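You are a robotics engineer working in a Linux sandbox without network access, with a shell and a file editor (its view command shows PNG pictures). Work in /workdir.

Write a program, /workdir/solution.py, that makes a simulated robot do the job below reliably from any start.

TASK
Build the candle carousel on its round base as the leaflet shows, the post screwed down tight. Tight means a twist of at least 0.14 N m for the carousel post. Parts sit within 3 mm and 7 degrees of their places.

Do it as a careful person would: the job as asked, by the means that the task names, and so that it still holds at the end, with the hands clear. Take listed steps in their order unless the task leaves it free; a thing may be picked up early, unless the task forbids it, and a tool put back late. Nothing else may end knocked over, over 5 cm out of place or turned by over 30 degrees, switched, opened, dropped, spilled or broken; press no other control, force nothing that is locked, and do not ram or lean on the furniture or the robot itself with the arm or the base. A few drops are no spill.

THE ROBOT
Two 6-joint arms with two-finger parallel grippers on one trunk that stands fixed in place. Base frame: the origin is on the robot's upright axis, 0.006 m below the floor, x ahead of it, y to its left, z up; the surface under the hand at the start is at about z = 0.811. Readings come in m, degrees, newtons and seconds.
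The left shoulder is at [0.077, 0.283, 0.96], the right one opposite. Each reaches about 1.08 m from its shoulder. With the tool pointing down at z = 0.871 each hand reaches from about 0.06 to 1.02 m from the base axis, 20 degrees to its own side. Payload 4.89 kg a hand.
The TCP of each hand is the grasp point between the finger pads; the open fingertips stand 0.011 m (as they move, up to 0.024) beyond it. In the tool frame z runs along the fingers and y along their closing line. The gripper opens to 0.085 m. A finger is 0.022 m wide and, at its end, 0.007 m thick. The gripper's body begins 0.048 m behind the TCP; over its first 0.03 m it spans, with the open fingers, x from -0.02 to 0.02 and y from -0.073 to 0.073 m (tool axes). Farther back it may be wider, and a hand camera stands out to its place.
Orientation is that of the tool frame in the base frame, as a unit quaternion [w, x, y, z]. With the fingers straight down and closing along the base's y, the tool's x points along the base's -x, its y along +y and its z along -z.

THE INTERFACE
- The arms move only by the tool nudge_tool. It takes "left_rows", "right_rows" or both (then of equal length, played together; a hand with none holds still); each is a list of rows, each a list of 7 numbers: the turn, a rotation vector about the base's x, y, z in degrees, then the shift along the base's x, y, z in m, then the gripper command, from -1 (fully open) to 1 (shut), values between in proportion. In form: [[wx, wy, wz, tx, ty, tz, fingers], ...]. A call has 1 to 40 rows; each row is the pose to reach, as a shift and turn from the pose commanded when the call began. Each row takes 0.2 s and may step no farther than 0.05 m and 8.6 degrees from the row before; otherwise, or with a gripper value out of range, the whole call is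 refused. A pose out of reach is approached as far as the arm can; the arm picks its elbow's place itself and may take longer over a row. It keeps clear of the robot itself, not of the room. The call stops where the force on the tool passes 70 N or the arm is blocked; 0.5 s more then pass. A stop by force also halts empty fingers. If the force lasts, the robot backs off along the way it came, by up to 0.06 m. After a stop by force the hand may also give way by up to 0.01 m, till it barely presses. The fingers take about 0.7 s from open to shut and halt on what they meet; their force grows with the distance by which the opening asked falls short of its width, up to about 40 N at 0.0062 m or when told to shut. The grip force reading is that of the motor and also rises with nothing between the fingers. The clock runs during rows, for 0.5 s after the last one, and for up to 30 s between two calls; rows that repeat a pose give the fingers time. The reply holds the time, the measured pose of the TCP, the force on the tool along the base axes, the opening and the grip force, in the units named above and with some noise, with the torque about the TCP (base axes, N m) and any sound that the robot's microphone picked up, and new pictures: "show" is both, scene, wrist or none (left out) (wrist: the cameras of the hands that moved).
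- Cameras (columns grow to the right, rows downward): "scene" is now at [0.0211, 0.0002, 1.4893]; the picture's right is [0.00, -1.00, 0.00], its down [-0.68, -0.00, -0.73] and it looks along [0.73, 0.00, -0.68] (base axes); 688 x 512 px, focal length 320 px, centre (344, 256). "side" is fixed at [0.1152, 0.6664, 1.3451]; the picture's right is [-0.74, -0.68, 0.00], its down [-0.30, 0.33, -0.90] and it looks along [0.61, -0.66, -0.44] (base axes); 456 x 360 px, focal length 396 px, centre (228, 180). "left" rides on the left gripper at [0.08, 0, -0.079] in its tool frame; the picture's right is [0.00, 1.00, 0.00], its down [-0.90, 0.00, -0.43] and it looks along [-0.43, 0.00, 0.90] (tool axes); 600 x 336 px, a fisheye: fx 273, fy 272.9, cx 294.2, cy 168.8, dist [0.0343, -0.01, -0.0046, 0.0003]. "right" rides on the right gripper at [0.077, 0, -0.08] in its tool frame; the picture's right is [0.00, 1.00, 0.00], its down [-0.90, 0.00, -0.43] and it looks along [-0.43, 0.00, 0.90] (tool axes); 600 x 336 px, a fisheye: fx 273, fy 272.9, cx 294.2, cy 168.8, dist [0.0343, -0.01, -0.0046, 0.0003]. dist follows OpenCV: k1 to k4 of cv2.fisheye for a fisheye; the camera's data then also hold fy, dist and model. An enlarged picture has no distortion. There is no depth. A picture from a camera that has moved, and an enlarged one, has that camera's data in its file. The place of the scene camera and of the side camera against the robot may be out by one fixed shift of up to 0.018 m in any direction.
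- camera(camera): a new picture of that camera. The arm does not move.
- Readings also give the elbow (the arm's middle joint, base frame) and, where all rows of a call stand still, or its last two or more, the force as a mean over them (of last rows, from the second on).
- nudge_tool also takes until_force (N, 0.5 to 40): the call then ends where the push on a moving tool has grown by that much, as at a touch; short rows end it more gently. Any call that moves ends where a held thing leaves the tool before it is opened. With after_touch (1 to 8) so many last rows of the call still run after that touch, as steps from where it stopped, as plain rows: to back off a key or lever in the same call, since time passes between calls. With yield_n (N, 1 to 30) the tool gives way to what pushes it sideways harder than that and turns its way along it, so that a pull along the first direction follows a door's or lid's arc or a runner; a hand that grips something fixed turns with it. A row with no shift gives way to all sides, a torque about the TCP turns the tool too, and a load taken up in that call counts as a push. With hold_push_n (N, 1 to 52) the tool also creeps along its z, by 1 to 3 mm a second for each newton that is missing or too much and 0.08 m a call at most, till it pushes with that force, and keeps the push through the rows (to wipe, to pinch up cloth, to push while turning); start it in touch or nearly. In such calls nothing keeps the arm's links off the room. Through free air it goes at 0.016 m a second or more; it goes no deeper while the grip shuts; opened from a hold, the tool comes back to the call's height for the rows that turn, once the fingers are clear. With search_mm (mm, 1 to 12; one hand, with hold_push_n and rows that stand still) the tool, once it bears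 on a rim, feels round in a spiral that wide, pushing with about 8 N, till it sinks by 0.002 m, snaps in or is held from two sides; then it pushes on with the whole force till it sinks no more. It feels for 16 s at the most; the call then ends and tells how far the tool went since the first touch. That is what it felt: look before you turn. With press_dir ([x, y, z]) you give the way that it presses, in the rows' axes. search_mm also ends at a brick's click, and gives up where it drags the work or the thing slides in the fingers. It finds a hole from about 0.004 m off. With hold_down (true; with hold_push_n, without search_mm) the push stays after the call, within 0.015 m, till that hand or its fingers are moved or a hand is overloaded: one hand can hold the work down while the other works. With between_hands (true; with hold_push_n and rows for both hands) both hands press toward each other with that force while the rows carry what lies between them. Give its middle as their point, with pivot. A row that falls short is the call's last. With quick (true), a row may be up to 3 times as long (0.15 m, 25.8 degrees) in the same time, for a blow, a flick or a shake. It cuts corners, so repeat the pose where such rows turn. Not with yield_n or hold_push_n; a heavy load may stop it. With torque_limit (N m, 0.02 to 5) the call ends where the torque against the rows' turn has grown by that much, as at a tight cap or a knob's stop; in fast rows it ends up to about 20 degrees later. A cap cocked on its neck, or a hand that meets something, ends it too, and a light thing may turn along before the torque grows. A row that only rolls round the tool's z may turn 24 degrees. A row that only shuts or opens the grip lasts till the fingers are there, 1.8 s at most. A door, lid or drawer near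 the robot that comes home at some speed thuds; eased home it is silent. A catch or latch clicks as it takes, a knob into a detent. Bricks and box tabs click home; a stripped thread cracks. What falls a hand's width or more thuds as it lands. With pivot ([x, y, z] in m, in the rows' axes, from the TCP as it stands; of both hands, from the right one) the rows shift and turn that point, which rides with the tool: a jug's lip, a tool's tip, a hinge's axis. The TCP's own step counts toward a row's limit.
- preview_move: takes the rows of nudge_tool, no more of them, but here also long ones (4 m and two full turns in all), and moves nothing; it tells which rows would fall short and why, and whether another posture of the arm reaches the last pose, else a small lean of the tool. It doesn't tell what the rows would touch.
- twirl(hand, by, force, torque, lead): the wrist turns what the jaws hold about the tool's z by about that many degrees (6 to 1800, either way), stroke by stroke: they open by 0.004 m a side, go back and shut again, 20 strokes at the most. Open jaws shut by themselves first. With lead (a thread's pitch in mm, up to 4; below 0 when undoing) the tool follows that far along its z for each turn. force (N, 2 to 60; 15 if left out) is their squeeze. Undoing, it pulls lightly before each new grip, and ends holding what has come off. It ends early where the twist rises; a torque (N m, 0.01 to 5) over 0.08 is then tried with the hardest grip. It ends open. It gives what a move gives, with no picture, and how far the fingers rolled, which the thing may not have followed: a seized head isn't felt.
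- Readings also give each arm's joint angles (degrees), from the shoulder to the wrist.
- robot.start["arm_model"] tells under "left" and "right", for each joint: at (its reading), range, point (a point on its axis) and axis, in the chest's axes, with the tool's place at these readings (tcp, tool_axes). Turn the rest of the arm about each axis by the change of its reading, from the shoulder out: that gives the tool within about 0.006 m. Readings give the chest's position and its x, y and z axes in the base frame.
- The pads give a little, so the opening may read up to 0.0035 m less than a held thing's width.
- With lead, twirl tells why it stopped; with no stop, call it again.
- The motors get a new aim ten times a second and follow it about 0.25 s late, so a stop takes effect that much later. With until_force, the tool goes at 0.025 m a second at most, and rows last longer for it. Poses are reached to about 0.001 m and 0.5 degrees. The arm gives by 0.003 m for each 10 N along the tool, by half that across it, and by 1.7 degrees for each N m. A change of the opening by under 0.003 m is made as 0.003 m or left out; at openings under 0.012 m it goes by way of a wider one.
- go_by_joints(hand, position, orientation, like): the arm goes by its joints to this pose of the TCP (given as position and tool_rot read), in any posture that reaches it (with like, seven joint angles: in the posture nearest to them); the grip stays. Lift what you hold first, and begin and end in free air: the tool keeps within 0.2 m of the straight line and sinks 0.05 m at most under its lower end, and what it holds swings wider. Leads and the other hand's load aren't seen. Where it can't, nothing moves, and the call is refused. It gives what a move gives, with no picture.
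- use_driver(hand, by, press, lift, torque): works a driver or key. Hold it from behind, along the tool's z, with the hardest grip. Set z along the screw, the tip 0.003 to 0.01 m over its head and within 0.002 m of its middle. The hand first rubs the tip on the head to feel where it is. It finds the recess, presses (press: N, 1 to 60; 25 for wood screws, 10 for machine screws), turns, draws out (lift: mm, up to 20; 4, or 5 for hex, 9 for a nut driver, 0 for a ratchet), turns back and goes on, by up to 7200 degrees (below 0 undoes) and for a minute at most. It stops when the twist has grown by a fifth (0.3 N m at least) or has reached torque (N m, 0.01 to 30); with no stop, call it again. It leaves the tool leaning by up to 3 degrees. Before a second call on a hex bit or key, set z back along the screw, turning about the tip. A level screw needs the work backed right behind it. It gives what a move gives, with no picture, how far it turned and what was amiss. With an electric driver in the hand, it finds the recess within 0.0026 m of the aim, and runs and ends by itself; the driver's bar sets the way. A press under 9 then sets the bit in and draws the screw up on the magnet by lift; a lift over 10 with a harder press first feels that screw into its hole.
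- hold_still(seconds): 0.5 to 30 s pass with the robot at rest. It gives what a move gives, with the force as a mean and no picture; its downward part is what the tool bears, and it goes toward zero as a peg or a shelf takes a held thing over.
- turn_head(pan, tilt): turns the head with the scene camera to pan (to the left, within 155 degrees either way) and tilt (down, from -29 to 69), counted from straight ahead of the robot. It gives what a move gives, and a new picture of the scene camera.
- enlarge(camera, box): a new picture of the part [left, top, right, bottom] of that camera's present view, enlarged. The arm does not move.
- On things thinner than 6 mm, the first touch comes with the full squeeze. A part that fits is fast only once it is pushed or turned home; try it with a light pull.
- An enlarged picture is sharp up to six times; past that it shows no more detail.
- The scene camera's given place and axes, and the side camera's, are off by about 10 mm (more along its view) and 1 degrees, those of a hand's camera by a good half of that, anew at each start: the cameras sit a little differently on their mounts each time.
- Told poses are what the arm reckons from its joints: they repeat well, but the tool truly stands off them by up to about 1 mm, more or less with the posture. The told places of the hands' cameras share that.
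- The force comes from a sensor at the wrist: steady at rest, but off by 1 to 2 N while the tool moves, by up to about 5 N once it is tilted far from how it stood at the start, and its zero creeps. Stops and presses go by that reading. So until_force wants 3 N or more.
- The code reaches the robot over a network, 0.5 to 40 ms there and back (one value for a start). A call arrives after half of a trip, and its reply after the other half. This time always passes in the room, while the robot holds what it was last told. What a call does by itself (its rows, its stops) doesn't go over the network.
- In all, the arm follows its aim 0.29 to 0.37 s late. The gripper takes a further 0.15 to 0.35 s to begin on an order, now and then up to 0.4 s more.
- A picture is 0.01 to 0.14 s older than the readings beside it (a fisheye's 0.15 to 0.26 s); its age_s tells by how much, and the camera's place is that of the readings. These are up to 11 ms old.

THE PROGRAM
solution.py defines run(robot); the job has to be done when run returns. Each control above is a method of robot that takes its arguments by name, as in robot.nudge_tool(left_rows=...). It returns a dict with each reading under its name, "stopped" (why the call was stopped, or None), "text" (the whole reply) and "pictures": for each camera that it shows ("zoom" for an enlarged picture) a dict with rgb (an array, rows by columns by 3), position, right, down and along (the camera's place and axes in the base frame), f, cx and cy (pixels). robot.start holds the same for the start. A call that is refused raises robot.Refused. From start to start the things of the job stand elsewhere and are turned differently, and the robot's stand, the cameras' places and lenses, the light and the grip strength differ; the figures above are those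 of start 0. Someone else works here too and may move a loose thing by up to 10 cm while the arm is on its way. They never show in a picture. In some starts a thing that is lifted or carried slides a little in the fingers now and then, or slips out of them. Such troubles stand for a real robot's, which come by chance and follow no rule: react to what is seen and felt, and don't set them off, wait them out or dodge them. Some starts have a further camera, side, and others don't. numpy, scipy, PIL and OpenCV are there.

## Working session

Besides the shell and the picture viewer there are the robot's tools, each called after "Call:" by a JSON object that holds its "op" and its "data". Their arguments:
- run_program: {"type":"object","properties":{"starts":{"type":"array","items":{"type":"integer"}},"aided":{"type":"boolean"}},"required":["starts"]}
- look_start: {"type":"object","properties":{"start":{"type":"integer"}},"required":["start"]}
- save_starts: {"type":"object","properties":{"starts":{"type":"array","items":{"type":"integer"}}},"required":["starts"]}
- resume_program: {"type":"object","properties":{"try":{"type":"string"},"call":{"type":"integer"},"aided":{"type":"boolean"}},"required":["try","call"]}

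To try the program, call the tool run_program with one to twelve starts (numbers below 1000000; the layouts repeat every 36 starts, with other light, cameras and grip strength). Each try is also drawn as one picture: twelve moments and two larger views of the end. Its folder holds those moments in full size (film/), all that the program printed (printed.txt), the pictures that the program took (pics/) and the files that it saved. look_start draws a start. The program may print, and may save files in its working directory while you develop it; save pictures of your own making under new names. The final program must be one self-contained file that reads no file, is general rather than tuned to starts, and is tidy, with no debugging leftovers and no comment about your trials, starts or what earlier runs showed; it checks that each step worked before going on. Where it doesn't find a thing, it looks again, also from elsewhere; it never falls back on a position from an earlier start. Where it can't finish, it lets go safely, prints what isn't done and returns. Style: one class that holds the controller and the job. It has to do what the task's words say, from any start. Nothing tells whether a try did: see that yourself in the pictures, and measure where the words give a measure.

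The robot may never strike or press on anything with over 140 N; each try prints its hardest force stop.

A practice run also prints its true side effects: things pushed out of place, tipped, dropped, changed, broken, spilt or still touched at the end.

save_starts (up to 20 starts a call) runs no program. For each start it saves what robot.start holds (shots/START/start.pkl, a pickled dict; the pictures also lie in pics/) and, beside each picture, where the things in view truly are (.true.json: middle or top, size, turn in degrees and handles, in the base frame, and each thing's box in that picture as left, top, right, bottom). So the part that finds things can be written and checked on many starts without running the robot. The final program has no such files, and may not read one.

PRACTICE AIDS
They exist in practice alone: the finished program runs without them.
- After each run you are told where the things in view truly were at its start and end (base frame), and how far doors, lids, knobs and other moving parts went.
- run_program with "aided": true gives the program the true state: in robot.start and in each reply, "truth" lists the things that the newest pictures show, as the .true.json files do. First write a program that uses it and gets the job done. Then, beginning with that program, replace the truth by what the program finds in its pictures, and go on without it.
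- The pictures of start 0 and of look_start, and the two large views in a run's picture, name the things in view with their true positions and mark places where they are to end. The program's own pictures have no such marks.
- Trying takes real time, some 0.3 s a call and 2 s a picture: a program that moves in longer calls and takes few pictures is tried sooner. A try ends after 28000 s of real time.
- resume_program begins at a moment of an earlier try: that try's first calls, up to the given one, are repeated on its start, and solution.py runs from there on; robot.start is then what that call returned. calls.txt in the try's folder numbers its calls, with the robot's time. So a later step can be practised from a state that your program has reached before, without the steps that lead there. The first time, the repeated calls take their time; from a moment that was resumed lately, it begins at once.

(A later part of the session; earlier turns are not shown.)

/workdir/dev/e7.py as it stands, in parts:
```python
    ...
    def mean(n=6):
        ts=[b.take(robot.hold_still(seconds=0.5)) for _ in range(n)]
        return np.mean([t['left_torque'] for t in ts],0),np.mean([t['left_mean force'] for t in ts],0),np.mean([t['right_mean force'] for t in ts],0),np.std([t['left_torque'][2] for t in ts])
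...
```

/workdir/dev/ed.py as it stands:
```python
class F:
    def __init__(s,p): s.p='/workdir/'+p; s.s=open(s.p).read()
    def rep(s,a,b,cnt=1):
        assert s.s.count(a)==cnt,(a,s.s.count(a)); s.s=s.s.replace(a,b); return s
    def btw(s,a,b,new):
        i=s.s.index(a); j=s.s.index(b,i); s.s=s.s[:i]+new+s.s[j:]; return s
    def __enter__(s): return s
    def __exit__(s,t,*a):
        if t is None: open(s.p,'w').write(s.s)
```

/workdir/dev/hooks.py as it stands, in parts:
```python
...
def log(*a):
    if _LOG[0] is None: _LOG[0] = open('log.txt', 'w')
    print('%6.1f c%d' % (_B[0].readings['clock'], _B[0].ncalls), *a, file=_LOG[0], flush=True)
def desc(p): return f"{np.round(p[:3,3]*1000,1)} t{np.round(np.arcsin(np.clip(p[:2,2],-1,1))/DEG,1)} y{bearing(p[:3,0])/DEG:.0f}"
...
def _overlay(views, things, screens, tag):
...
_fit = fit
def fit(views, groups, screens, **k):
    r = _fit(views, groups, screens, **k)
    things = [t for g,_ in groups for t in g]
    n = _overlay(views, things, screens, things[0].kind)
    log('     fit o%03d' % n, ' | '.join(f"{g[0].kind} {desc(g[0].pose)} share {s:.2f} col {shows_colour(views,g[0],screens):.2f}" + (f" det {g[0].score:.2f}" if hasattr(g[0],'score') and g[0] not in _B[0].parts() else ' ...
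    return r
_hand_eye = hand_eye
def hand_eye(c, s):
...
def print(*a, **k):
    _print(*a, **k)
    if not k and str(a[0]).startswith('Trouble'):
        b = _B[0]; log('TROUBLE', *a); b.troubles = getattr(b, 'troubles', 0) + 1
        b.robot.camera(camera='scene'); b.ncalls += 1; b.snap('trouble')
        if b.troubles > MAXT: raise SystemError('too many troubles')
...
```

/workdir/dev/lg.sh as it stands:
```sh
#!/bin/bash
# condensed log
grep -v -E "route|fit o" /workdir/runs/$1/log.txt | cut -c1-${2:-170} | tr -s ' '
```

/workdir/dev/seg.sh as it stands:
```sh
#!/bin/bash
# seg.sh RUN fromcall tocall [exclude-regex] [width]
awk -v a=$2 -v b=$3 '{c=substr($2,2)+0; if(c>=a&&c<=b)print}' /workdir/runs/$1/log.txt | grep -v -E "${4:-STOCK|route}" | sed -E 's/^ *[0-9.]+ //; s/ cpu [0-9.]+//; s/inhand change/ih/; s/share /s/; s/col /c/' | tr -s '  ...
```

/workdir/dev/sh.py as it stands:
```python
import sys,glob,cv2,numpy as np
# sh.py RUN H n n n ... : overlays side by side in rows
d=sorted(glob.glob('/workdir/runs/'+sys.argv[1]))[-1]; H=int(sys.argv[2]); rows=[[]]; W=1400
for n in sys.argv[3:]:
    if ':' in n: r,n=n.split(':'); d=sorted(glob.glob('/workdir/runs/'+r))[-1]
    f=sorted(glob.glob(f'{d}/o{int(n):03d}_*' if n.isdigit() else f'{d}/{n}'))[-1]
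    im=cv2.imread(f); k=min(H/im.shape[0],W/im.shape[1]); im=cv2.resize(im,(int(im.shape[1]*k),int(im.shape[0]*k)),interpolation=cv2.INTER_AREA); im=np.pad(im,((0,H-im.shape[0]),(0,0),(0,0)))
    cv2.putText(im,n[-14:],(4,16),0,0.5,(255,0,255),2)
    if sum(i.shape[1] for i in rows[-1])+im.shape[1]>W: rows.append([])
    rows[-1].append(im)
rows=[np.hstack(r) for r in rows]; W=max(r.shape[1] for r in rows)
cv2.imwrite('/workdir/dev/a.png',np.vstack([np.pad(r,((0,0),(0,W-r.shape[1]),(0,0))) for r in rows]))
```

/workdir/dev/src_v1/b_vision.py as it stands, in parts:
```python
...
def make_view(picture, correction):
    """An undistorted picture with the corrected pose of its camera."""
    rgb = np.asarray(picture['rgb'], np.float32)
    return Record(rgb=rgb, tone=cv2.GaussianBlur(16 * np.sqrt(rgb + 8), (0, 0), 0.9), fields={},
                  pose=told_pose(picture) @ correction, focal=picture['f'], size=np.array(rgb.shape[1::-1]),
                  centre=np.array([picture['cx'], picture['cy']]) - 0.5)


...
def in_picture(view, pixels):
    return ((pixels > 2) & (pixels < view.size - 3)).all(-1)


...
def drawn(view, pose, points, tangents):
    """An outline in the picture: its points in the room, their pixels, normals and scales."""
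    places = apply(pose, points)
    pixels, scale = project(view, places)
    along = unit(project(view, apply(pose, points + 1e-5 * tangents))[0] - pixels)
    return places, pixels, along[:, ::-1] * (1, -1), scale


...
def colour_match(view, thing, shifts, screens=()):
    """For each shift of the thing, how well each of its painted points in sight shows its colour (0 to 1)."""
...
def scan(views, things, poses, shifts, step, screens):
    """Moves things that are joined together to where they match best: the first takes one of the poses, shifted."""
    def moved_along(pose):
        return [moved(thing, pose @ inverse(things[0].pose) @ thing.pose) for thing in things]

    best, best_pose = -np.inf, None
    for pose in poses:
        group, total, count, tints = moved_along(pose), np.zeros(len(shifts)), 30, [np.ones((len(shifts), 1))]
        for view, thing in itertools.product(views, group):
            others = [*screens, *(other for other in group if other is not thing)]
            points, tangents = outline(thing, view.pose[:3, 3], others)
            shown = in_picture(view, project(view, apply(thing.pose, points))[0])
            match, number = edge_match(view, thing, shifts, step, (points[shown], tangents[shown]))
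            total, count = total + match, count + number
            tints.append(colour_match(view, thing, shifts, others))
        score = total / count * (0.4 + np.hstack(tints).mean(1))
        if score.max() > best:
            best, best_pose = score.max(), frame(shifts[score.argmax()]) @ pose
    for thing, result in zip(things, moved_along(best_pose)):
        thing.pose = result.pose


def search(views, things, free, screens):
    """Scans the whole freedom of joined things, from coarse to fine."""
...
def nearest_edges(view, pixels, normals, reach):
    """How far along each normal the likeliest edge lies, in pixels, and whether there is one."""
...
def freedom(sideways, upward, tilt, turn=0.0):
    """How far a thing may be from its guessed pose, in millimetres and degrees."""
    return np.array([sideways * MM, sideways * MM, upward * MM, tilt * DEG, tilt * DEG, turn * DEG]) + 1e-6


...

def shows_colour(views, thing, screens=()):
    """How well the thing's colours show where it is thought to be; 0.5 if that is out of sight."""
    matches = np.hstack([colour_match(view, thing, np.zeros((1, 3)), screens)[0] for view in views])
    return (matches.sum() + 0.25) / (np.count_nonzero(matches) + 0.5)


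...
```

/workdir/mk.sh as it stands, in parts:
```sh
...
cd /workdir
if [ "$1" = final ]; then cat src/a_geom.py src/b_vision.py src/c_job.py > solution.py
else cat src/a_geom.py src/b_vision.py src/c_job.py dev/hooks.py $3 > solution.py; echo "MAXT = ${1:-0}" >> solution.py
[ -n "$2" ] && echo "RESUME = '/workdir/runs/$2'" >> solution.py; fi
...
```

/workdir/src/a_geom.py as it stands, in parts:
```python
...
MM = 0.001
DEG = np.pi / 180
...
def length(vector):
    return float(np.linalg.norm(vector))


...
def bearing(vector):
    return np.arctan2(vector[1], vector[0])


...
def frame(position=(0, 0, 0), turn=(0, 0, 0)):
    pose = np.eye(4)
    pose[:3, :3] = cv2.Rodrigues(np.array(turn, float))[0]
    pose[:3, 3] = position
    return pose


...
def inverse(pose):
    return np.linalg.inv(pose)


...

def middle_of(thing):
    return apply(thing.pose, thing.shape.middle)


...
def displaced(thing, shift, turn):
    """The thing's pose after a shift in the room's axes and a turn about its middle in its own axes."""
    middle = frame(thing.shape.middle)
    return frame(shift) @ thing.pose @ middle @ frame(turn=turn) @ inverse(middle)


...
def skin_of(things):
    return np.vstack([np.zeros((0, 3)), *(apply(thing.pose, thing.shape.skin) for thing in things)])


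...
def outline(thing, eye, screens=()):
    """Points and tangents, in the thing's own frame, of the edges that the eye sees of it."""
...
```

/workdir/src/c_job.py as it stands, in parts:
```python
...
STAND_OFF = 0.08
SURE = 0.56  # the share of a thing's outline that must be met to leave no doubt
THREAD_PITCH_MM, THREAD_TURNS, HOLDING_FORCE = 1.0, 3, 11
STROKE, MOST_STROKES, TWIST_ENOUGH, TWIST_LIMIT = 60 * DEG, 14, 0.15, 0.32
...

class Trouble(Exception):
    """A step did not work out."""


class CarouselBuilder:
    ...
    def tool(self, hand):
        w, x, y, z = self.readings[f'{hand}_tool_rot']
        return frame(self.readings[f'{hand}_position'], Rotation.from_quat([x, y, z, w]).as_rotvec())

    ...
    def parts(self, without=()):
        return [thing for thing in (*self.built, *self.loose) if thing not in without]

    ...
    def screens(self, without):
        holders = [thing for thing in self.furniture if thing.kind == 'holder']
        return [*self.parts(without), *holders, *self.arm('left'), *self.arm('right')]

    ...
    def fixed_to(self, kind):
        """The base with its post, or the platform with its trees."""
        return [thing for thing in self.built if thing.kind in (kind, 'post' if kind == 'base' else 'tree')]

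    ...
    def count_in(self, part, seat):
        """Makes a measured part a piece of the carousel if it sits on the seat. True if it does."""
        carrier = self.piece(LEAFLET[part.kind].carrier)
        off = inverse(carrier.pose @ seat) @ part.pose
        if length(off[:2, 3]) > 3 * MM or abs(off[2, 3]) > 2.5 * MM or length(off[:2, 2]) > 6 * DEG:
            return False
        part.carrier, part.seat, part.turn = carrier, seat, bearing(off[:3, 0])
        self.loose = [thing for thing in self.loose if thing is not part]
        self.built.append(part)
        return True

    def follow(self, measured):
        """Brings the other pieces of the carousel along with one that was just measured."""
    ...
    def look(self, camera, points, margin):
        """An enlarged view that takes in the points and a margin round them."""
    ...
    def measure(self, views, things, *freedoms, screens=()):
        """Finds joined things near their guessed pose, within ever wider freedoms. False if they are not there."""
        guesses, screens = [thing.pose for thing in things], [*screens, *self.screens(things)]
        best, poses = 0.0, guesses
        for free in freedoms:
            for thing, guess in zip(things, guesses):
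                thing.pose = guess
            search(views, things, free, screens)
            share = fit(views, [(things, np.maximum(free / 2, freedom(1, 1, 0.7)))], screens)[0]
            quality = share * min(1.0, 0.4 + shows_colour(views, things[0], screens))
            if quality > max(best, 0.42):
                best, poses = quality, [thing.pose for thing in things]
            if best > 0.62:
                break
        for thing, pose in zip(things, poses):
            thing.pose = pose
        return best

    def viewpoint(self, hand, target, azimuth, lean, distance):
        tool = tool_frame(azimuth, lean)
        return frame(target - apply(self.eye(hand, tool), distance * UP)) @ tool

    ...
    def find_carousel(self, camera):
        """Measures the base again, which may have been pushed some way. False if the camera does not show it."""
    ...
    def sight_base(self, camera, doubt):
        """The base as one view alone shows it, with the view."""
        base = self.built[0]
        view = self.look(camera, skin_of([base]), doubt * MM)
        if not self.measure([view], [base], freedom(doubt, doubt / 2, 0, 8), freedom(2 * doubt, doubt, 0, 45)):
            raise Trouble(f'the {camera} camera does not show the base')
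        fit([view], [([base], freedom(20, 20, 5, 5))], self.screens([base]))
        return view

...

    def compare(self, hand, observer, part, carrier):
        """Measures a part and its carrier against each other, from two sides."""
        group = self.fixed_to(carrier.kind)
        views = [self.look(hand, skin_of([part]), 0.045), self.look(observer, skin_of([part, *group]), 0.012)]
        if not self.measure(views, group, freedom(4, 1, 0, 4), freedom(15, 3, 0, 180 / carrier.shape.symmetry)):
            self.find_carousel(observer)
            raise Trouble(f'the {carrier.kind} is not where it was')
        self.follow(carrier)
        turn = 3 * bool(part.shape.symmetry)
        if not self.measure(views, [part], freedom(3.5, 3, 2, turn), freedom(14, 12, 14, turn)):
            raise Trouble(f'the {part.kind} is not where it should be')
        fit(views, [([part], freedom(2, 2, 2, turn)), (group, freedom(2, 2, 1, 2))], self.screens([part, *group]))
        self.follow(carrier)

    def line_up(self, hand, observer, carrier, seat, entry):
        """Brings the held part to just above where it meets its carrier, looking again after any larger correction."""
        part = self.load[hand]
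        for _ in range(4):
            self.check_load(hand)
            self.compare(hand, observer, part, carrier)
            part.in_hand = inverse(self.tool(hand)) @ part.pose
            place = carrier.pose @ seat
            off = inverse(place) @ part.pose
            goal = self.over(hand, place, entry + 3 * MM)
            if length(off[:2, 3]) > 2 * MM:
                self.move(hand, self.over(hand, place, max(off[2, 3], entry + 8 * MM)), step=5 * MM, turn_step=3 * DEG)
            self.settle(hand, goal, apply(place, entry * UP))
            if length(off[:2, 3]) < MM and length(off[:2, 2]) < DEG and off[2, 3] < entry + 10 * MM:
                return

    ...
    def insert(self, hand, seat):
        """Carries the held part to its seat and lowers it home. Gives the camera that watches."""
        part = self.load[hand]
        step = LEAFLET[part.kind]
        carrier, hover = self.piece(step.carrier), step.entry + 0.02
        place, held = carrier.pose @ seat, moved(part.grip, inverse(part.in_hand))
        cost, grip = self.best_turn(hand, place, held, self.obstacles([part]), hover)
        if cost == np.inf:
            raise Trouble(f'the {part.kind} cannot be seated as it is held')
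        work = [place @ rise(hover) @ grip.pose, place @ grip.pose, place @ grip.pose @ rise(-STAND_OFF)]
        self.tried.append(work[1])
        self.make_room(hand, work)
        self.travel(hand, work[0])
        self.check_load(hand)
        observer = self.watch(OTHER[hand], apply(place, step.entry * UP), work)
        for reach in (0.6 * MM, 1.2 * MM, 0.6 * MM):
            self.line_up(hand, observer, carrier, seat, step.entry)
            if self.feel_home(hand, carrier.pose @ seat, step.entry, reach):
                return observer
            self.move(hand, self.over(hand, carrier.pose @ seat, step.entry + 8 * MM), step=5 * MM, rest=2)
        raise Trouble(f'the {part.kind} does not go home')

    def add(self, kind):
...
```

View /workdir/dev/a.png

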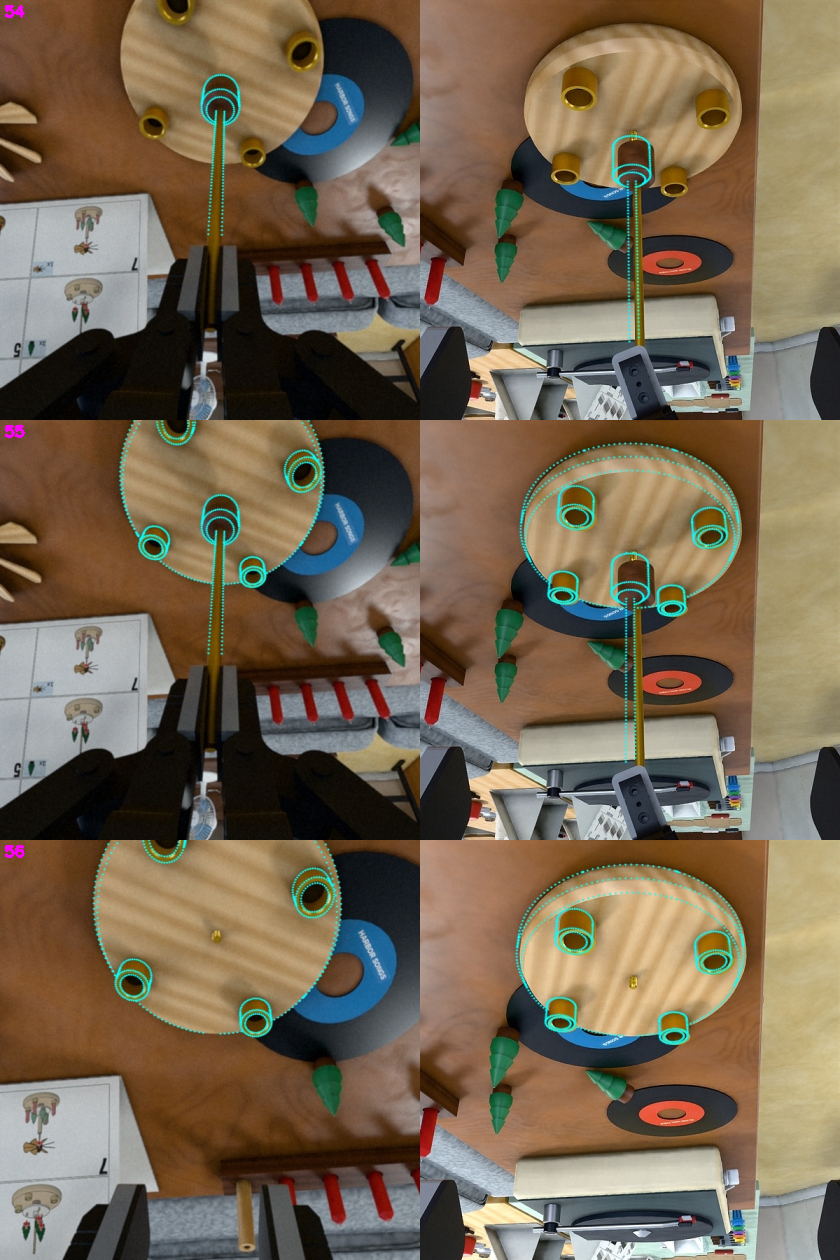

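```bash
cd /workdir && cat > /tmp/e.py <<'EOF'
exec(open('dev/ed.py').read())
with F('src/b_vision.py') as f:
    f.btw('def fit(views','def shows_colour','''def fit(views, things, free, screens):
    """Refines the pose of joined things on the edges in all views at once; a view's camera gives by its slack.
    Gives the share of the outline that is met, which is low if any one of the views disagrees."""
    sigma = np.concatenate([free, *(np.full(3, view.slack + 1e-6) for view in views)])
    total, hits, counts = np.zeros(len(sigma)), np.zeros(len(views)), np.zeros(len(views))
    for stage, window in enumerate(np.r_[np.geomspace(1.5, 0.5, 6), 0.4] * MM):
        if stage % 3 == 0:
            traces = [(index, thing, outline(thing, view.pose[:3, 3], [*screens, *others(things, thing)]))
                      for index, view in enumerate(views) for thing in things]
        rows, misses, noises = [np.zeros((0, len(sigma)))], [[]], [[]]
        hits[:] = counts[:] = 0
        for index, thing, edges in traces:
            view = views[index]
            trace = drawn(view, thing.pose, *edges)
            places, pixels, normals, scale = (values[in_picture(view, trace[1])] for values in trace)
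            if not len(places):
                continue
            pixel_reach = max(window * scale.mean(), 1.5)
            offsets, found = nearest_edges(view, pixels, normals, pixel_reach)
            pull = np.c_[normals, -(normals * (pixels - view.centre)).sum(1) / view.focal] @ view.pose[:3, :3].T
            row = np.zeros((len(places), len(sigma)))
            row[:, :3] = row[:, 6 + 3 * index:9 + 3 * index] = pull
            row[:, 3:6] = np.cross(places - middle_of(things[0]), pull) @ things[0].pose[:3, :3]
            rows.append(row[found])
            misses.append((offsets / scale)[found])
            noises.append((pixel_reach / scale)[found] / 3)
            hits[index] += (found & (np.abs(offsets) < max(0.3 * MM * scale.mean(), 1.0))).sum()
            counts[index] += len(places)
        rows, misses, noises = np.vstack(rows), np.concatenate(misses), np.concatenate(noises)
        change = np.zeros(len(sigma))
        for _ in range(4):
            weight = 0.3 / (noises ** 2 + (misses - rows @ change) ** 2)
            change = np.linalg.solve(rows.T @ (rows * weight[:, None]) + np.diag(sigma ** -2),
                                     rows.T @ (weight * misses) - total / sigma ** 2)
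        total += change
        motion = displaced(things[0], change[:3], change[3:6]) @ inverse(things[0].pose)
        for thing in things:
            thing.pose = motion @ thing.pose
        for view, shift in zip(views, change[6:].reshape(-1, 3)):
            view.pose = frame(-shift) @ view.pose
    return min(hits.sum() / (counts.sum() + 10), ((hits + 10) / (counts + 10)).min() + 0.1)


''')
    f.rep('''(0, 0), 0.9), fields={},
''','''(0, 0), 0.9), fields={}, slack=0.0,
''')
    f.rep('''            others = [*screens, *(other for other in group if other is not thing)]
            points, tangents = outline(thing, view.pose[:3, 3], others)
''','''            in_the_way = [*screens, *others(group, thing)]
            points, tangents = outline(thing, view.pose[:3, 3], in_the_way)
''')
    f.rep("colour_match(view, thing, shifts, others))","colour_match(view, thing, shifts, in_the_way))")
with F('src/a_geom.py') as f:
    f.rep('''def middle_of(thing):''','''def others(things, one):
    return [thing for thing in things if thing is not one]


def middle_of(thing):''')
with F('src/c_job.py') as f:
    f.btw('''        guesses, screens = [thing.pose for thing in things]''','''    def viewpoint''','''        movers, screens = [*things, *views], [*screens, *self.screens(things)]
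        guesses = poses = [mover.pose for mover in movers]
        best = 0.0
        for free in freedoms:
            for mover, guess in zip(movers, guesses):
                mover.pose = guess
            search(views, things, free, screens)
            share = fit(views, things, np.maximum(free / 2, freedom(1, 1, 0.7)), screens)
            quality = share * min(1.0, 0.4 + shows_colour(views, things[0], screens))
            if quality > max(best, LIKELY):
                best, poses = quality, [mover.pose for mover in movers]
            if best > CERTAIN:
                break
        for mover, pose in zip(movers, poses):
            mover.pose = pose
        return best

''')
    f.rep('''"""Finds joined things near their guessed pose, within ever wider freedoms. False if they are not there."""''',
          '''"""Finds joined things near their guessed pose, within ever wider freedoms. Gives how well, or zero."""''')
    f.rep("SURE = 0.56  # the share of a thing's outline that must be met to leave no doubt\n","LIKELY, SURE, CERTAIN = 0.42, 0.56, 0.64  # shares of a thing's outline that a picture bears out\n")
    f.rep("fit([view], [([base], freedom(20, 20, 5, 5))], self.screens([base]))","fit([view], [base], freedom(20, 20, 5, 5), self.screens([base]))")
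    f.btw('''    def compare''','''    def line_up''','''    def compare(self, hand, observer, part, carrier):
        """Measures a part and its carrier from two sides; the carrier first brings the two cameras into line."""
        group = self.fixed_to(carrier.kind)
        views = [self.look(hand, skin_of([part]), 0.045), self.look(observer, skin_of([part, *group]), 0.012)]
        views[1].slack = MM
        if not self.measure(views, group, freedom(4, 1, 0, 4), freedom(15, 3, 0, 180 / carrier.shape.symmetry)):
            self.find_carousel(observer)
            raise Trouble(f'the {carrier.kind} is not where it was')
        self.follow(carrier)
        views[1].slack, turn = 0.0, 3 * bool(part.shape.symmetry)
        if not self.measure(views, [part], freedom(5, 6, 2, turn), freedom(14, 12, 14, turn)):
            raise Trouble(f'the {part.kind} is not where it should be')
        if self.load[hand]:
            part.in_hand = inverse(self.tool(hand)) @ part.pose

''')
    f.rep('''            part.in_hand = inverse(self.tool(hand)) @ part.pose
            place = carrier.pose @ seat
''','''            place = carrier.pose @ seat
''')
    f.rep('''step.entry, reach):
                return observer
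''','''step.entry, reach):
                self.compare(hand, observer, part, carrier)
                if sits_at(part, carrier.pose @ seat):
                    return observer
''')
    f.btw('''        off = inverse(carrier.pose @ seat) @ part.pose
        if length(off[:2, 3]) > 3''','''        self.built.append(part)''','''        if not sits_at(part, carrier.pose @ seat):
            return False
        part.carrier, part.seat, part.turn = carrier, seat, bearing((inverse(carrier.pose) @ part.pose)[:3, 0])
        self.loose = others(self.loose, part)
''')
    f.rep('''class Trouble(Exception):''','''def sits_at(part, place):
    off = inverse(place) @ part.pose
    return length(off[:2, 3]) < 3 * MM and abs(off[2, 3]) < 2.5 * MM and length(off[:2, 2]) < 6 * DEG


class Trouble(Exception):''')
with F('dev/hooks.py') as f:
    f.btw('def fit(views','_hand_eye = ','''def fit(views, things, free, screens):
    p = views[-1].pose
    r = _fit(views, things, free, screens); g = things[0]
    n = _overlay(views, things, screens, g.kind)
    log('     fit o%03d' % n, f"{g.kind} {desc(g.pose)} share {r:.2f} col {shows_colour(views,g,screens):.2f}" + (f" det {g.score:.2f}" if hasattr(g,'score') and g not in _B[0].parts() else '') + (f" slack {np.round((views[-1].pose-p)[:3,3]*1000,1)}" if views[-1].slack else ''))
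    return r
''')
EOF
python /tmp/e.py && ./mk.sh 5 021_start91/snap57.pkl; dev/lg.sh 021_start61 150 | grep -B4 -A4 -E "TROUBLE"
```

```text
 332.7 c181 STEP 4 fit platform 1 of 1
 332.7 c181 PLAN platform right cost 1.87 take [ 735. -285. 842.] lean 38@148 cam@148 cpu 0.4
 351.2 c189 clasp right w 17.6 of 18.0 39.9 [0.2, -0.1, -0.6]
 355.3 c191 ! nudge_tool stopped in row 8 (right hand): the held thing left the tool; the commanded pose is now the measured one []
 358.5 c192 TROUBLE Trouble: the platform slipped out of the fingers.
 362.4 c195 STOCK ['platform']
 366.5 c201 STOCK done cpu 5.8 {} [('leaflet', '[847.4 -96.3 809.3] t[0. 0.] y8', 0.85), ('record player', '[534.4 599. 809.3] t[0. 0.] y9', 0.64), (
 366.5 c201 STEP 4 fit platform 1 of 1
 366.5 c201 PLAN platform right cost 1.87 take [ 713. -230. 842.] lean 38@-151 cam@-151 cpu 0.5
```

Call:
{"op": "resume_program", "data": {"try": "021_start91", "call": 57}}

```text
start 91: the program ran to its end; ended at 1106 s after 618 calls; force stops 0; side effects: none; picture: runs/022_start91/film.png
truly, at the start (base frame, m): carousel base middle [0.577, 0.143, 0.825], turned -117.0 degrees; carousel platform middle [0.56, -0.301, 0.814], turned 29.0 degrees; toy fir tree middle [0.729, 0.222, 0.834], turned 116.0 degrees; toy fir tree middle [0.792, 0.336, 0.833], turned 100.0 degrees; toy fir tree middle [0.658, 0.335, 0.815], turned 22.0 degrees; carousel sleeve middle [0.872, 0.129, 0.858], turned -92.0 degrees; carousel fan wheel middle [0.58, -0.119, 0.823], turned -91.0 degrees; short red candle middle [0.881, 0.329, 0.847], turned -92.0 degrees; short red candle middle [0.878, 0.279, 0.847], turned -92.0 degrees; short red candle middle [0.876, 0.229, 0.847], turned -92.0 degrees; short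 red candle middle [0.874, 0.179, 0.847], turned -92.0 degrees; carousel post middle [0.813, 0.423, 0.896], turned -63.0 degrees; slow waltzes record middle [0.61, 0.467, 0.804], turned 4.0 degrees; harbor songs record middle [0.634, 0.233, 0.804], turned 28.0 degrees; tonearm needle middle [0.624, 0.652, 0.908], slid to 0.0001 (shut 0.0, open 0.012); tonearm middle [0.768, 0.643, 0.915], turned to 0.0 degrees (shut 0.0, open 39.0)
truly, at the end (base frame, m): carousel base middle [0.578, 0.144, 0.825], turned -149.0 degrees; carousel platform middle [0.577, 0.144, 0.87], turned 130.0 degrees; toy fir tree middle [0.6, 0.163, 0.895], turned 13.0 degrees; toy fir tree middle [0.547, 0.154, 0.895], turned 94.0 degrees; toy fir tree middle [0.582, 0.112, 0.894], turned -147.0 degrees; carousel sleeve middle [0.577, 0.143, 0.93], turned -67.0 degrees; carousel fan wheel middle [0.577, 0.141, 1.018], turned -68.0 degrees; short red candle middle [0.562, 0.079, 0.865], turned -32.0 degrees; short red candle middle [0.594, 0.209, 0.868], turned -153.0 degrees; short red candle middle [0.513, 0.159, 0.866], turned -96.0 degrees; short red candle middle [0.644, 0.127, 0.867], turned -121.0 degrees; carousel post middle [0.577, 0.143, 0.921], turned -116.0 degrees; tonearm needle middle [0.624, 0.652, 0.908], slid to 0.0001 (shut 0.0, open 0.012); handset middle [0.687, -0.452, 0.869], turned -94.0 degrees; desk phone zero key middle [0.646, -0.548, 0.841], slid to -0.0 (shut 0.0, open 0.002); slow waltzes record middle [0.61, 0.467, 0.804], turned 4.0 degrees
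truly, parts that move: tonearm needle slides from 0 (shut) to 12 (open) mm: 0.1 at the start, 0.1 to 0.1 on the way, 0.1 at the end; tonearm turns from 0 (shut) to 39 (open) degrees: 0 at the start, 0 to 0 on the way, 0 at the end; desk phone zero key slides from 0 (shut) to 2 (open) mm: -0 at the start, -0 to -0 on the way, -0 at the end; sideboard top right drawer slides from 0 (shut) to 290 (open) mm: 0 at the start, 0 to 0 on the way, 0 at the end; sideboard top left drawer slides from 0 (shut) to 290 (open) mm: 0 at the start, 0 to 0 on the way, 0 at the end
The carousel is built.
12 built; troubles 0
```

```bash
cd /workdir && dev/seg.sh 022_start91 55 104 'STOCK|route' 150; cat > dev/st.py <<'EOF'
import sys,re,glob,collections,numpy as np
# per kind: shares of the last part fit and last carrier fit before each COMPARE, slacks, bearing heights
S=collections.defaultdict(list); C=collections.defaultdict(list); K=[]; B=collections.defaultdict(list); Z=collections.defaultdict(list); wide=collections.Counter()
for pat in sys.argv[1:]:
  for d in sorted(glob.glob('/workdir/runs/'+pat)):
    fits=[]; low=False
    for l in open(d+'/log.txt'):
        m=re.search(r'fit o(\d+) (.+?) \[.*share ([\d.]+) col ([\d.]+)',l)
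        if m:
            fits.append((m[2],float(m[3])*min(1,0.4+float(m[4])),d[-9:]+':'+m[1],'slack' in l))
            k=re.search(r'slack \[(.*)\]',l)
            if k: K.append(np.linalg.norm([float(x) for x in k[1].split()]))
        m=re.search(r'LOWER (.+?) bears at ([-\d.]+)',l)
        if m: B[m[1]].append(float(m[2])); low=True
        m=re.search(r'COMPARE (.+?) (held|FREE) off \[(.*?)\]',l)
        if m:
            i=max(j for j,f in enumerate(fits) if f[3]); st='FREE' if m[2]=='FREE' else 'low' if low else 'held'
            S[m[1],st].append(max(f[1:3] for f in fits[i+1:])); C[m[1],st].append(fits[i][1:3]); wide[m[1],st]+=len(fits)-i-2
            if st!='held': Z[m[1],st].append([float(x) for x in m[3].split()])
            low=False
for k in sorted(S):
    z=np.array(Z[k]) if Z[k] else None
    print(k,len(S[k]),'part med %.2f min %.2f %s'%(np.median([s[0] for s in S[k]]),*min(S[k])),'| carrier min %.2f %s'%min(C[k]),'wide',wide[k], '' if z is None else 'xy %.1f z %.1f..%.1f'%(np.hypot(z[:,0],z[:,1]).max(),z[:,2].min(),z[:,2].max()))
print('slack pct',np.percentile(K,[50,90,99,100]).round(1))
for k in B: print(k,sorted(B[k]))
EOF
python dev/st.py 022_start91
```

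```text
c57 STEP 1 fit post 1 of 1
c57 PLAN post left cost 0.76 take [810. 422. 981.] lean 20@-169 cam@-169
c60 fit o001 post [815.4 423.2 799.8] t[0.2 0.1] y-0 s0.88 c0.70
c64 clasp left w 6.0 of 6.0 41.6 [-0.5, 0.2, -0.4]
c69 fit o002 base [578.4 142.7 804. ] t[-0.6 -1. ] y63 s0.85 c0.96 slack [1.7 -1.3 -1.1]
c69 fit o003 post [575.3 143.3 858.9] t[-0.5 -1. ] y-19 s0.83 c0.67
c69 COMPARE post held off [0.2 2.9 28. ] t[-0. -0.1] y-82 ih [-2.6 -0. 1.2] t[0.3 0.1] y0
c76 fit o004 base [578.3 142.8 804. ] t[-0.5 -0.9] y63 s0.84 c0.95 slack [1.6 -1. -0.7]
c76 fit o005 post [577.6 140.8 840.8] t[-0.5 -0.5] y-19 s0.88 c0.69
c76 COMPARE post held off [-1.3 -0.3 9.8] t[0.4 0.1] y-82 ih [-0.3 0.1 0.1] t[0.1 -0.1] y0
c82 fit o006 base [578.7 142.8 803.9] t[-0.5 -0.9] y63 s0.83 c0.94 slack [2.1 -0.9 -0.9]
c82 fit o007 post [578.5 142.9 840.7] t[-0.4 -1. ] y-19 s0.85 c0.75
c82 COMPARE post held off [0.6 0.2 9.9] t[-0. -0.2] y-82 ih [0.6 -0.1 -0.5] t[-0. 0.1] y0
c91 LOWER post bears at 0.1 [0. 0.5 0.1] t[0.1 -0.1] y-82 [-0.1, 1.2, -0.2] True
c93 fit o008 base [577.9 143. 804.1] t[-0.5 -1. ] y63 s0.84 c0.95 slack [1.6 -1.1 -0.7]
c93 fit o009 post [577.7 142.6 830.8] t[-0.4 -1. ] y-19 s0.81 c0.64
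c93 COMPARE post held off [0. 0. -0.2] t[0.1 -0.1] y-82 ih [-0.4 -0.2 -0.1] t[0. -0.] y0
c97 fit o010 base [577.9 143.1 804.5] t[-0.5 -0.9] y63 s0.83 c0.96 slack [1.6 -1. -0.3]
c97 fit o011 post [577.6 142.8 831.1] t[-0.5 -0.9] y-19 s0.78 c0.69
c97 COMPARE post FREE off [0.1 0. -0.3] t[0. -0.] y-82 ih [-0.1 0.2 0.3] t[-0.1 0. ] y0
c97 STEP 2 screw the post down
c99 fit o012 base [578. 142.7 803.6] t[-0.7 -0.9] y63 s0.78 c0.96
c103 clasp left w 6.0 of 6.0 41.1 [0.2, -0.7, -0.9]
('candle', 'FREE') 4 part med 0.81 min 0.80 2_start91:123 | carrier min 0.67 2_start91:132 wide 0 xy 0.6 z -0.3..-0.2
('candle', 'held') 17 part med 0.73 min 0.63 2_start91:101 | carrier min 0.72 2_start91:125 wide 1 
('candle', 'low') 7 part med 0.61 min 0.54 2_start91:096 | carrier min 0.73 2_start91:094 wide 5 xy 3.9 z -2.0..-0.2
('fan wheel', 'FREE') 1 part med 0.81 min 0.81 2_start91:153 | carrier min 0.70 2_start91:152 wide 0 xy 0.9 z 0.1..0.1
('fan wheel', 'held') 2 part med 0.74 min 0.74 2_start91:149 | carrier min 0.62 2_start91:145 wide 0 
('fan wheel', 'low') 1 part med 0.80 min 0.80 2_start91:151 | carrier min 0.70 2_start91:150 wide 0 xy 0.5 z -0.2..-0.2
('platform', 'FREE') 1 part med 0.84 min 0.84 2_start91:027 | carrier min 0.75 2_start91:026 wide 0 xy 0.5 z -0.2..-0.2
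('platform', 'held') 2 part med 0.64 min 0.63 2_start91:023 | carrier min 0.77 2_start91:019 wide 1 
('platform', 'low') 1 part med 0.80 min 0.80 2_start91:025 | carrier min 0.76 2_start91:024 wide 0 xy 0.6 z -0.0..-0.0
('post', 'FREE') 1 part med 0.78 min 0.78 2_start91:011 | carrier min 0.83 2_start91:010 wide 0 xy 0.1 z -0.3..-0.3
('post', 'held') 3 part med 0.85 min 0.83 2_start91:003 | carrier min 0.83 2_start91:006 wide 0 
('post', 'low') 1 part med 0.81 min 0.81 2_start91:009 | carrier min 0.84 2_start91:008 wide 0 xy 0.0 z -0.2..-0.2
('sleeve', 'FREE') 1 part med 0.73 min 0.73 2_start91:076 | carrier min 0.69 2_start91:075 wide 0 xy 0.3 z -0.6..-0.6
('sleeve', 'held') 3 part med 0.67 min 0.65 2_start91:070 | carrier min 0.73 2_start91:066 wide 1 
('sleeve', 'low') 1 part med 0.64 min 0.64 2_start91:074 | carrier min 0.71 2_start91:073 wide 0 xy 0.2 z -0.6..-0.6
('tree', 'FREE') 3 part med 0.84 min 0.78 2_start91:044 | carrier min 0.75 2_start91:063 wide 0 xy 1.1 z -0.3..-0.2
('tree', 'held') 8 part med 0.76 min 0.65 2_start91:056 | carrier min 0.73 2_start91:031 wide 0 
('tree', 'low') 6 part med 0.77 min 0.67 2_start91:062 | carrier min 0.73 2_start91:033 wide 0 xy 1.2 z -0.3..30.2
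slack pct [2.1 2.6 2.9 3. ]
post [0.1]
platform [-0.2]
tree [-0.6, -0.2, -0.1, 14.6, 14.6, 14.6]
sleeve [-2.0]
candle [-1.5, -1.3, -0.9, -0.9, -0.8, -0.7, -0.4]
fan wheel [-0.7]
```

```bash
cd /workdir && dev/lg.sh 022_start91 150 | grep -E "(PLAN|COMPARE|LOWER) (tree|candle)" | sed -E 's/^ *[0-9.]+ //; s/inhand change/ih/' | cut -c1-125
```

```text
c210 PLAN tree left cost -0.21 take [657. 335. 832.] lean 36@-52 cam@128 cpu 0.7
c225 COMPARE tree held off [ 1.7 1. 29.5] t[ 0.5 -1. ] y-116 ih [-1.1 -0.3 -0.5] t[0.4 0.6] y-0
c231 COMPARE tree held off [ 0.5 0.6 15.5] t[-0. -0.3] y-116 ih [-0.1 0.4 0. ] t[ 0.2 -0. ] y0
c240 LOWER tree bears at 14.6 [ 0.7 0.6 14.6] t[-0. -0.3] y-116 [0.3, -0.8, -1.6] False
c243 COMPARE tree held off [ 0.5 0.7 14.6] t[-0.1 -0.4] y-116 ih [ 0.3 -0.5 -0. ] t[ 0. -0.] y0
c252 LOWER tree bears at 14.6 [ 0.5 0.7 14.6] t[-0.1 -0.4] y-116 [0.4, -0.9, -1.6] False
c255 COMPARE tree held off [ 0.4 0.7 14.6] t[-0. -0.3] y-116 ih [ 0. 0. -0.1] t[-0. 0.] y0
c264 LOWER tree bears at 14.6 [ 0.4 0.7 14.6] t[-0. -0.3] y-116 [0.0, -0.8, -1.6] False
c270 COMPARE tree held off [-0.8 -0.9 30.2] t[0.3 0.3] y-88 ih [0.1 0.3 0.2] t[-0.4 0.2] y0
c276 COMPARE tree held off [ 0.7 0.5 12.9] t[-0.8 -0.2] y-88 ih [-0.3 0.1 -0.2] t[ 0.6 -0.6] y0
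c285 LOWER tree bears at -0.1 [-0.5 0.5 -0.1] t[-0.3 -0.1] y-88 [1.0, -1.7, -2.6] True
c287 COMPARE tree held off [-0.4 0.1 0. ] t[ 0.8 -1.4] y-89 ih [ 0.3 -0.1 -0. ] t[-0.1 0.3] y0
c291 COMPARE tree FREE off [-0.3 0.2 -0.3] t[-0.1 -0. ] y-89 ih [-0.4 0.2 0.4] t[-0.1 -0.2] y-0
c291 PLAN tree left cost 1.18 take [720. 223. 837.] lean 23@167 cam@167 cpu 1.3
c304 COMPARE tree held off [ 0.5 -1.6 30.4] t[ 0.5 -0.2] y96 ih [-0.5 -0.1 -0.4] t[-0.4 -0.3] y-0
c310 COMPARE tree held off [-0.4 0.4 13. ] t[ 0.2 -0. ] y95 ih [0.1 0.3 0.6] t[0.2 0.3] y-0
c319 LOWER tree bears at -0.2 [ 0.3 0.1 -0.2] t[-0.1 -0.2] y95 [0.8, 1.7, 2.8] True
c321 COMPARE tree held off [ 0.3 0.3 -0. ] t[0.5 0.4] y95 ih [ 0.3 -0.5 -0.2] t[0.1 0.1] y-0
c325 COMPARE tree FREE off [ 0.2 0.3 -0.3] t[ 0.3 -0.3] y95 ih [-0.3 0.9 0.4] t[-0.3 -0.4] y-0
c325 PLAN tree left cost 1.02 take [784. 335. 834.] lean 30@178 cam@177 cpu 0.4
c337 COMPARE tree held off [-0. -0.9 28.8] t[-1. 0.3] y-168 ih [ 0.1 0.7 -0.6] t[ 0.8 -0.3] y0
c343 COMPARE tree held off [-0.8 -0.9 12.4] t[ 0.6 -0.1] y-168 ih [ 0.4 -0. 0. ] t[-0.8 0.4] y0
c349 COMPARE tree held off [ 0.1 0.2 13.4] t[0.2 0.2] y-168 ih [-0.1 0.2 0. ] t[-0.2 0. ] y0
c358 LOWER tree bears at -0.6 [ 0.4 -0.4 -0.6] t[0. 0.3] y-168 [0.1, 0.3, 0.6] True
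c360 COMPARE tree held off [ 0.3 -0.3 -0.3] t[-2.2 0.2] y-168 ih [-0.7 -0.2 0.2] t[ 1.3 -0.2] y-0
c364 COMPARE tree FREE off [ 0.4 -1. -0.2] t[0.3 0.2] y-168 ih [0.1 0.2 0.1] t[-1.7 0.3] y-0
c405 PLAN candle left cost 1.37 take [876. 329. 882.] lean 15@149 cam@150 cpu 1.6
c418 COMPARE candle held off [ 0.7 0. 37.8] t[-1.4 0.3] y29 ih [0.5 0.2 0.1] t[-0.9 1.1] y0
c424 COMPARE candle held off [-0.4 -0.4 19.4] t[ 0.8 -0.2] y29 ih [ 0.2 0.1 -0.2] t[ 0.6 -0.4] y0
c435 LOWER candle bears at -0.4 [-0.1 -0.3 -0.4] t[0. 0.1] y29 [0.0, -0.8, 0.0] True
c437 COMPARE candle held off [ 0.7 -0.2 -0.2] t[-0.7 0. ] y29 ih [ 0.5 -0.1 0.2] t[-0.8 0.2] y-0
c441 COMPARE candle FREE off [ 0.3 0.2 -0.3] t[ 0.1 -0.1] y29 ih [-0.1 0.1 0. ] t[ 0.7 -0.4] y-0
c441 PLAN candle left cost 1.36 take [870. 280. 882.] lean 28@158 cam@158 cpu 1.2
c453 COMPARE candle held off [ 0.1 0.5 37.3] t[-0.1 1. ] y-67 ih [-0.7 0. 1. ] t[-0.8 0. ] y0
c459 COMPARE candle held off [ 0.1 -0.9 18.6] t[0.8 1.4] y-67 ih [ 0.4 -0.1 -0.8] t[-0.7 1.1] y0
c465 COMPARE candle held off [ 0.2 0.9 19.2] t[-0.1 -1. ] y-67 ih [-0.8 0.3 -0.1] t[ 0.7 -0.5] y0
c476 LOWER candle bears at -1.5 [-0. 0.5 -1.5] t[ 0.2 -0.1] y-67 [0.6, 0.5, 2.8] True
c478 COMPARE candle held off [ 1.1 3.7 -1.8] t[-1.1 -7.9] y-67 ih [-2.2 2.1 -1.6] t[ 6.6 -4. ] y-0
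c481 COMPARE candle held off [-0.4 -2.3 25.3] t[0.2 7. ] y-67 ih [ 2.1 -1.8 3. ] t[-5.8 2.9] y0
c488 COMPARE candle held off [ 0.5 -0.5 18.7] t[0.6 0.8] y-67 ih [ 0.3 -0.2 -0.9] t[-0.8 1.1] y0
c494 COMPARE candle held off [ 0.5 1.6 19.5] t[-0.2 -0.9] y-67 ih [-0.1 -0.2 0.1] t[ 0.4 -0.2] y0
c500 COMPARE candle held off [ 0.3 -0. 19.9] t[-0.1 1.5] y-67 ih [0.5 0. 0.3] t[-1.3 0.5] y0
c511 LOWER candle bears at -1.3 [ 0.3 -0.2 -1.3] t[ 0.1 -0.2] y-67 [0.9, 0.3, 2.8] True
c513 COMPARE candle held off [ 0.8 3.5 -1.6] t[-0.7 -8.4] y-66 ih [-3.1 1.9 -1.5] t[ 7. -3.9] y0
c516 COMPARE candle held off [-0.6 -1.9 25.8] t[0.5 6.2] y-66 ih [ 1.9 -1.7 2.5] t[-5.3 2.7] y0
c523 COMPARE candle held off [-0.8 -0.5 19.7] t[-0.2 0.4] y-66 ih [-0.1 0.7 -0.1] t[-0.2 -0.1] y0
c534 LOWER candle bears at -0.7 [-0.3 -0.2 -0.7] t[0.3 0.4] y-66 [0.7, 1.7, 3.6] True
c536 COMPARE candle held off [ 0.2 3.3 -2. ] t[-0.1 -6.7] y-66 ih [-2.4 1.6 -2.4] t[ 6.1 -3.2] y-0
c542 COMPARE candle held off [-2.1 -1.7 38.3] t[4.2 5.8] y-91 ih [ 2.3 -2.1 2.5] t[-5.6 4. ] y0
c549 COMPARE candle held off [ 0.6 -0.2 19.3] t[0.1 0.1] y-91 ih [ 0.1 0.2 -0.2] t[-0.2 0.2] y-0
c560 LOWER candle bears at -0.8 [ 0.5 -0. -0.8] t[0.1 0.2] y-91 [1.0, 1.7, 4.5] True
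c562 COMPARE candle held off [ 0.7 0.6 -0.6] t[-0.6 -0.8] y-90 ih [-0.3 0.2 -0.7] t[ 0.8 -0.8] y0
c566 COMPARE candle FREE off [ 0.6 0.2 -0.2] t[0. 0.] y-91 ih [0.1 0. 1.5] t[-0.6 0.7] y0
c566 PLAN candle left cost 1.27 take [870. 228. 883.] lean 15@166 cam@166 cpu 1.0
c578 COMPARE candle held off [ 1. -1.3 35.8] t[-0.5 1.5] y-36 ih [ 1. -0.5 -0.4] t[-1.2 1. ] y-0
c584 COMPARE candle held off [-0.2 -0.3 19.1] t[-0.3 -0.3] y-36 ih [-0.2 -0. -0.3] t[ 0.3 -0.5] y0
c595 LOWER candle bears at -0.9 [ 0.2 0.8 -0.9] t[-0.1 0.1] y-36 [0.1, -0.2, 0.9] True
c597 COMPARE candle held off [-0.3 0.6 -0.8] t[ 1.1 -0.7] y-35 ih [-0.3 0. -0.6] t[1.2 0.1] y-0
c601 COMPARE candle FREE off [ 0.1 0.2 -0.2] t[-0.2 0. ] y-35 ih [ 0.4 -0.3 1.5] t[-1.3 -0.2] y0
c601 PLAN candle left cost 1.44 take [876. 198. 875.] lean 65@83 cam@-97 cpu 0.8
c614 COMPARE candle held off [ 1.2 1.5 36.7] t[ 0.1 -1.1] y-60 ih [-0.5 0.4 0.8] t[ 0.7 -0.4] y0
c620 COMPARE candle held off [-0.3 -0.9 18.7] t[0.1 0.1] y-60 ih [-0. 0.2 0.2] t[-0.1 0. ] y-0
c631 LOWER candle bears at -0.9 [ 0.5 -0.3 -0.9] t[0. 0.1] y-60 [2.8, 3.1, 5.4] True
c633 COMPARE candle held off [ 0.8 0.5 -0.3] t[-0.3 -0.1] y-60 ih [-0.5 0.5 -0. ] t[ 0.3 -0.4] y0
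c637 COMPARE candle FREE off [ 0.4 -0.5 -0.2] t[ 0. -0.1] y-60 ih [ 1.1 -0.9 0.2] t[-0. 0.3] y0
```

```bash
cd /workdir && dev/seg.sh 022_start91 219 243 'STOCK|fit' 260;  dev/seg.sh 022_start91 476 478 'STOCK' 160; python dev/sh.py 022_start91 420 95 96
```

```text
c219 route left [570. 102. 918.] lean 67@-135 cam@-135 legs 3 room 7
c221 route right [669. -21. 1051.] lean 38@-60 cam@-60 legs 1 room 38
c222 route right [669. -21. 1051.] lean 38@-60 cam@-60 legs 1 room 38
c225 COMPARE tree held off [1.7 1. 29.5] t[0.5 -1. ] y-116 ih [-1.1 -0.3 -0.5] t[0.4 0.6] y-0
c231 COMPARE tree held off [0.5 0.6 15.5] t[-0. -0.3] y-116 ih [-0.1 0.4 0. ] t[0.2 -0. ] y0
c240 LOWER tree bears at 14.6 [0.7 0.6 14.6] t[-0. -0.3] y-116 [0.3, -0.8, -1.6] False
c243 COMPARE tree held off [0.5 0.7 14.6] t[-0.1 -0.4] y-116 ih [0.3 -0.5 -0. ] t[0. -0.] y0
c476 LOWER candle bears at -1.5 [-0. 0.5 -1.5] t[0.2 -0.1] y-67 [0.6, 0.5, 2.8] True
c478 fit o094 base [579.3 145.3 802.7] t[-0.8 -0.8] y32 s0.80 c0.51 slack [1.8 -1.6 -1.3]
c478 fit o095 candle [592.7 213.4 826.2] t[2.3 -7.2] y-35 s0.53 c0.77
c478 fit o096 candle [592.5 214.1 826. ] t[2.6 -8. ] y-35 s0.54 c0.73
c478 COMPARE candle held off [1.1 3.7 -1.8] t[-1.1 -7.9] y-67 ih [-2.2 2.1 -1.6] t[6.6 -4. ] y-0
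```

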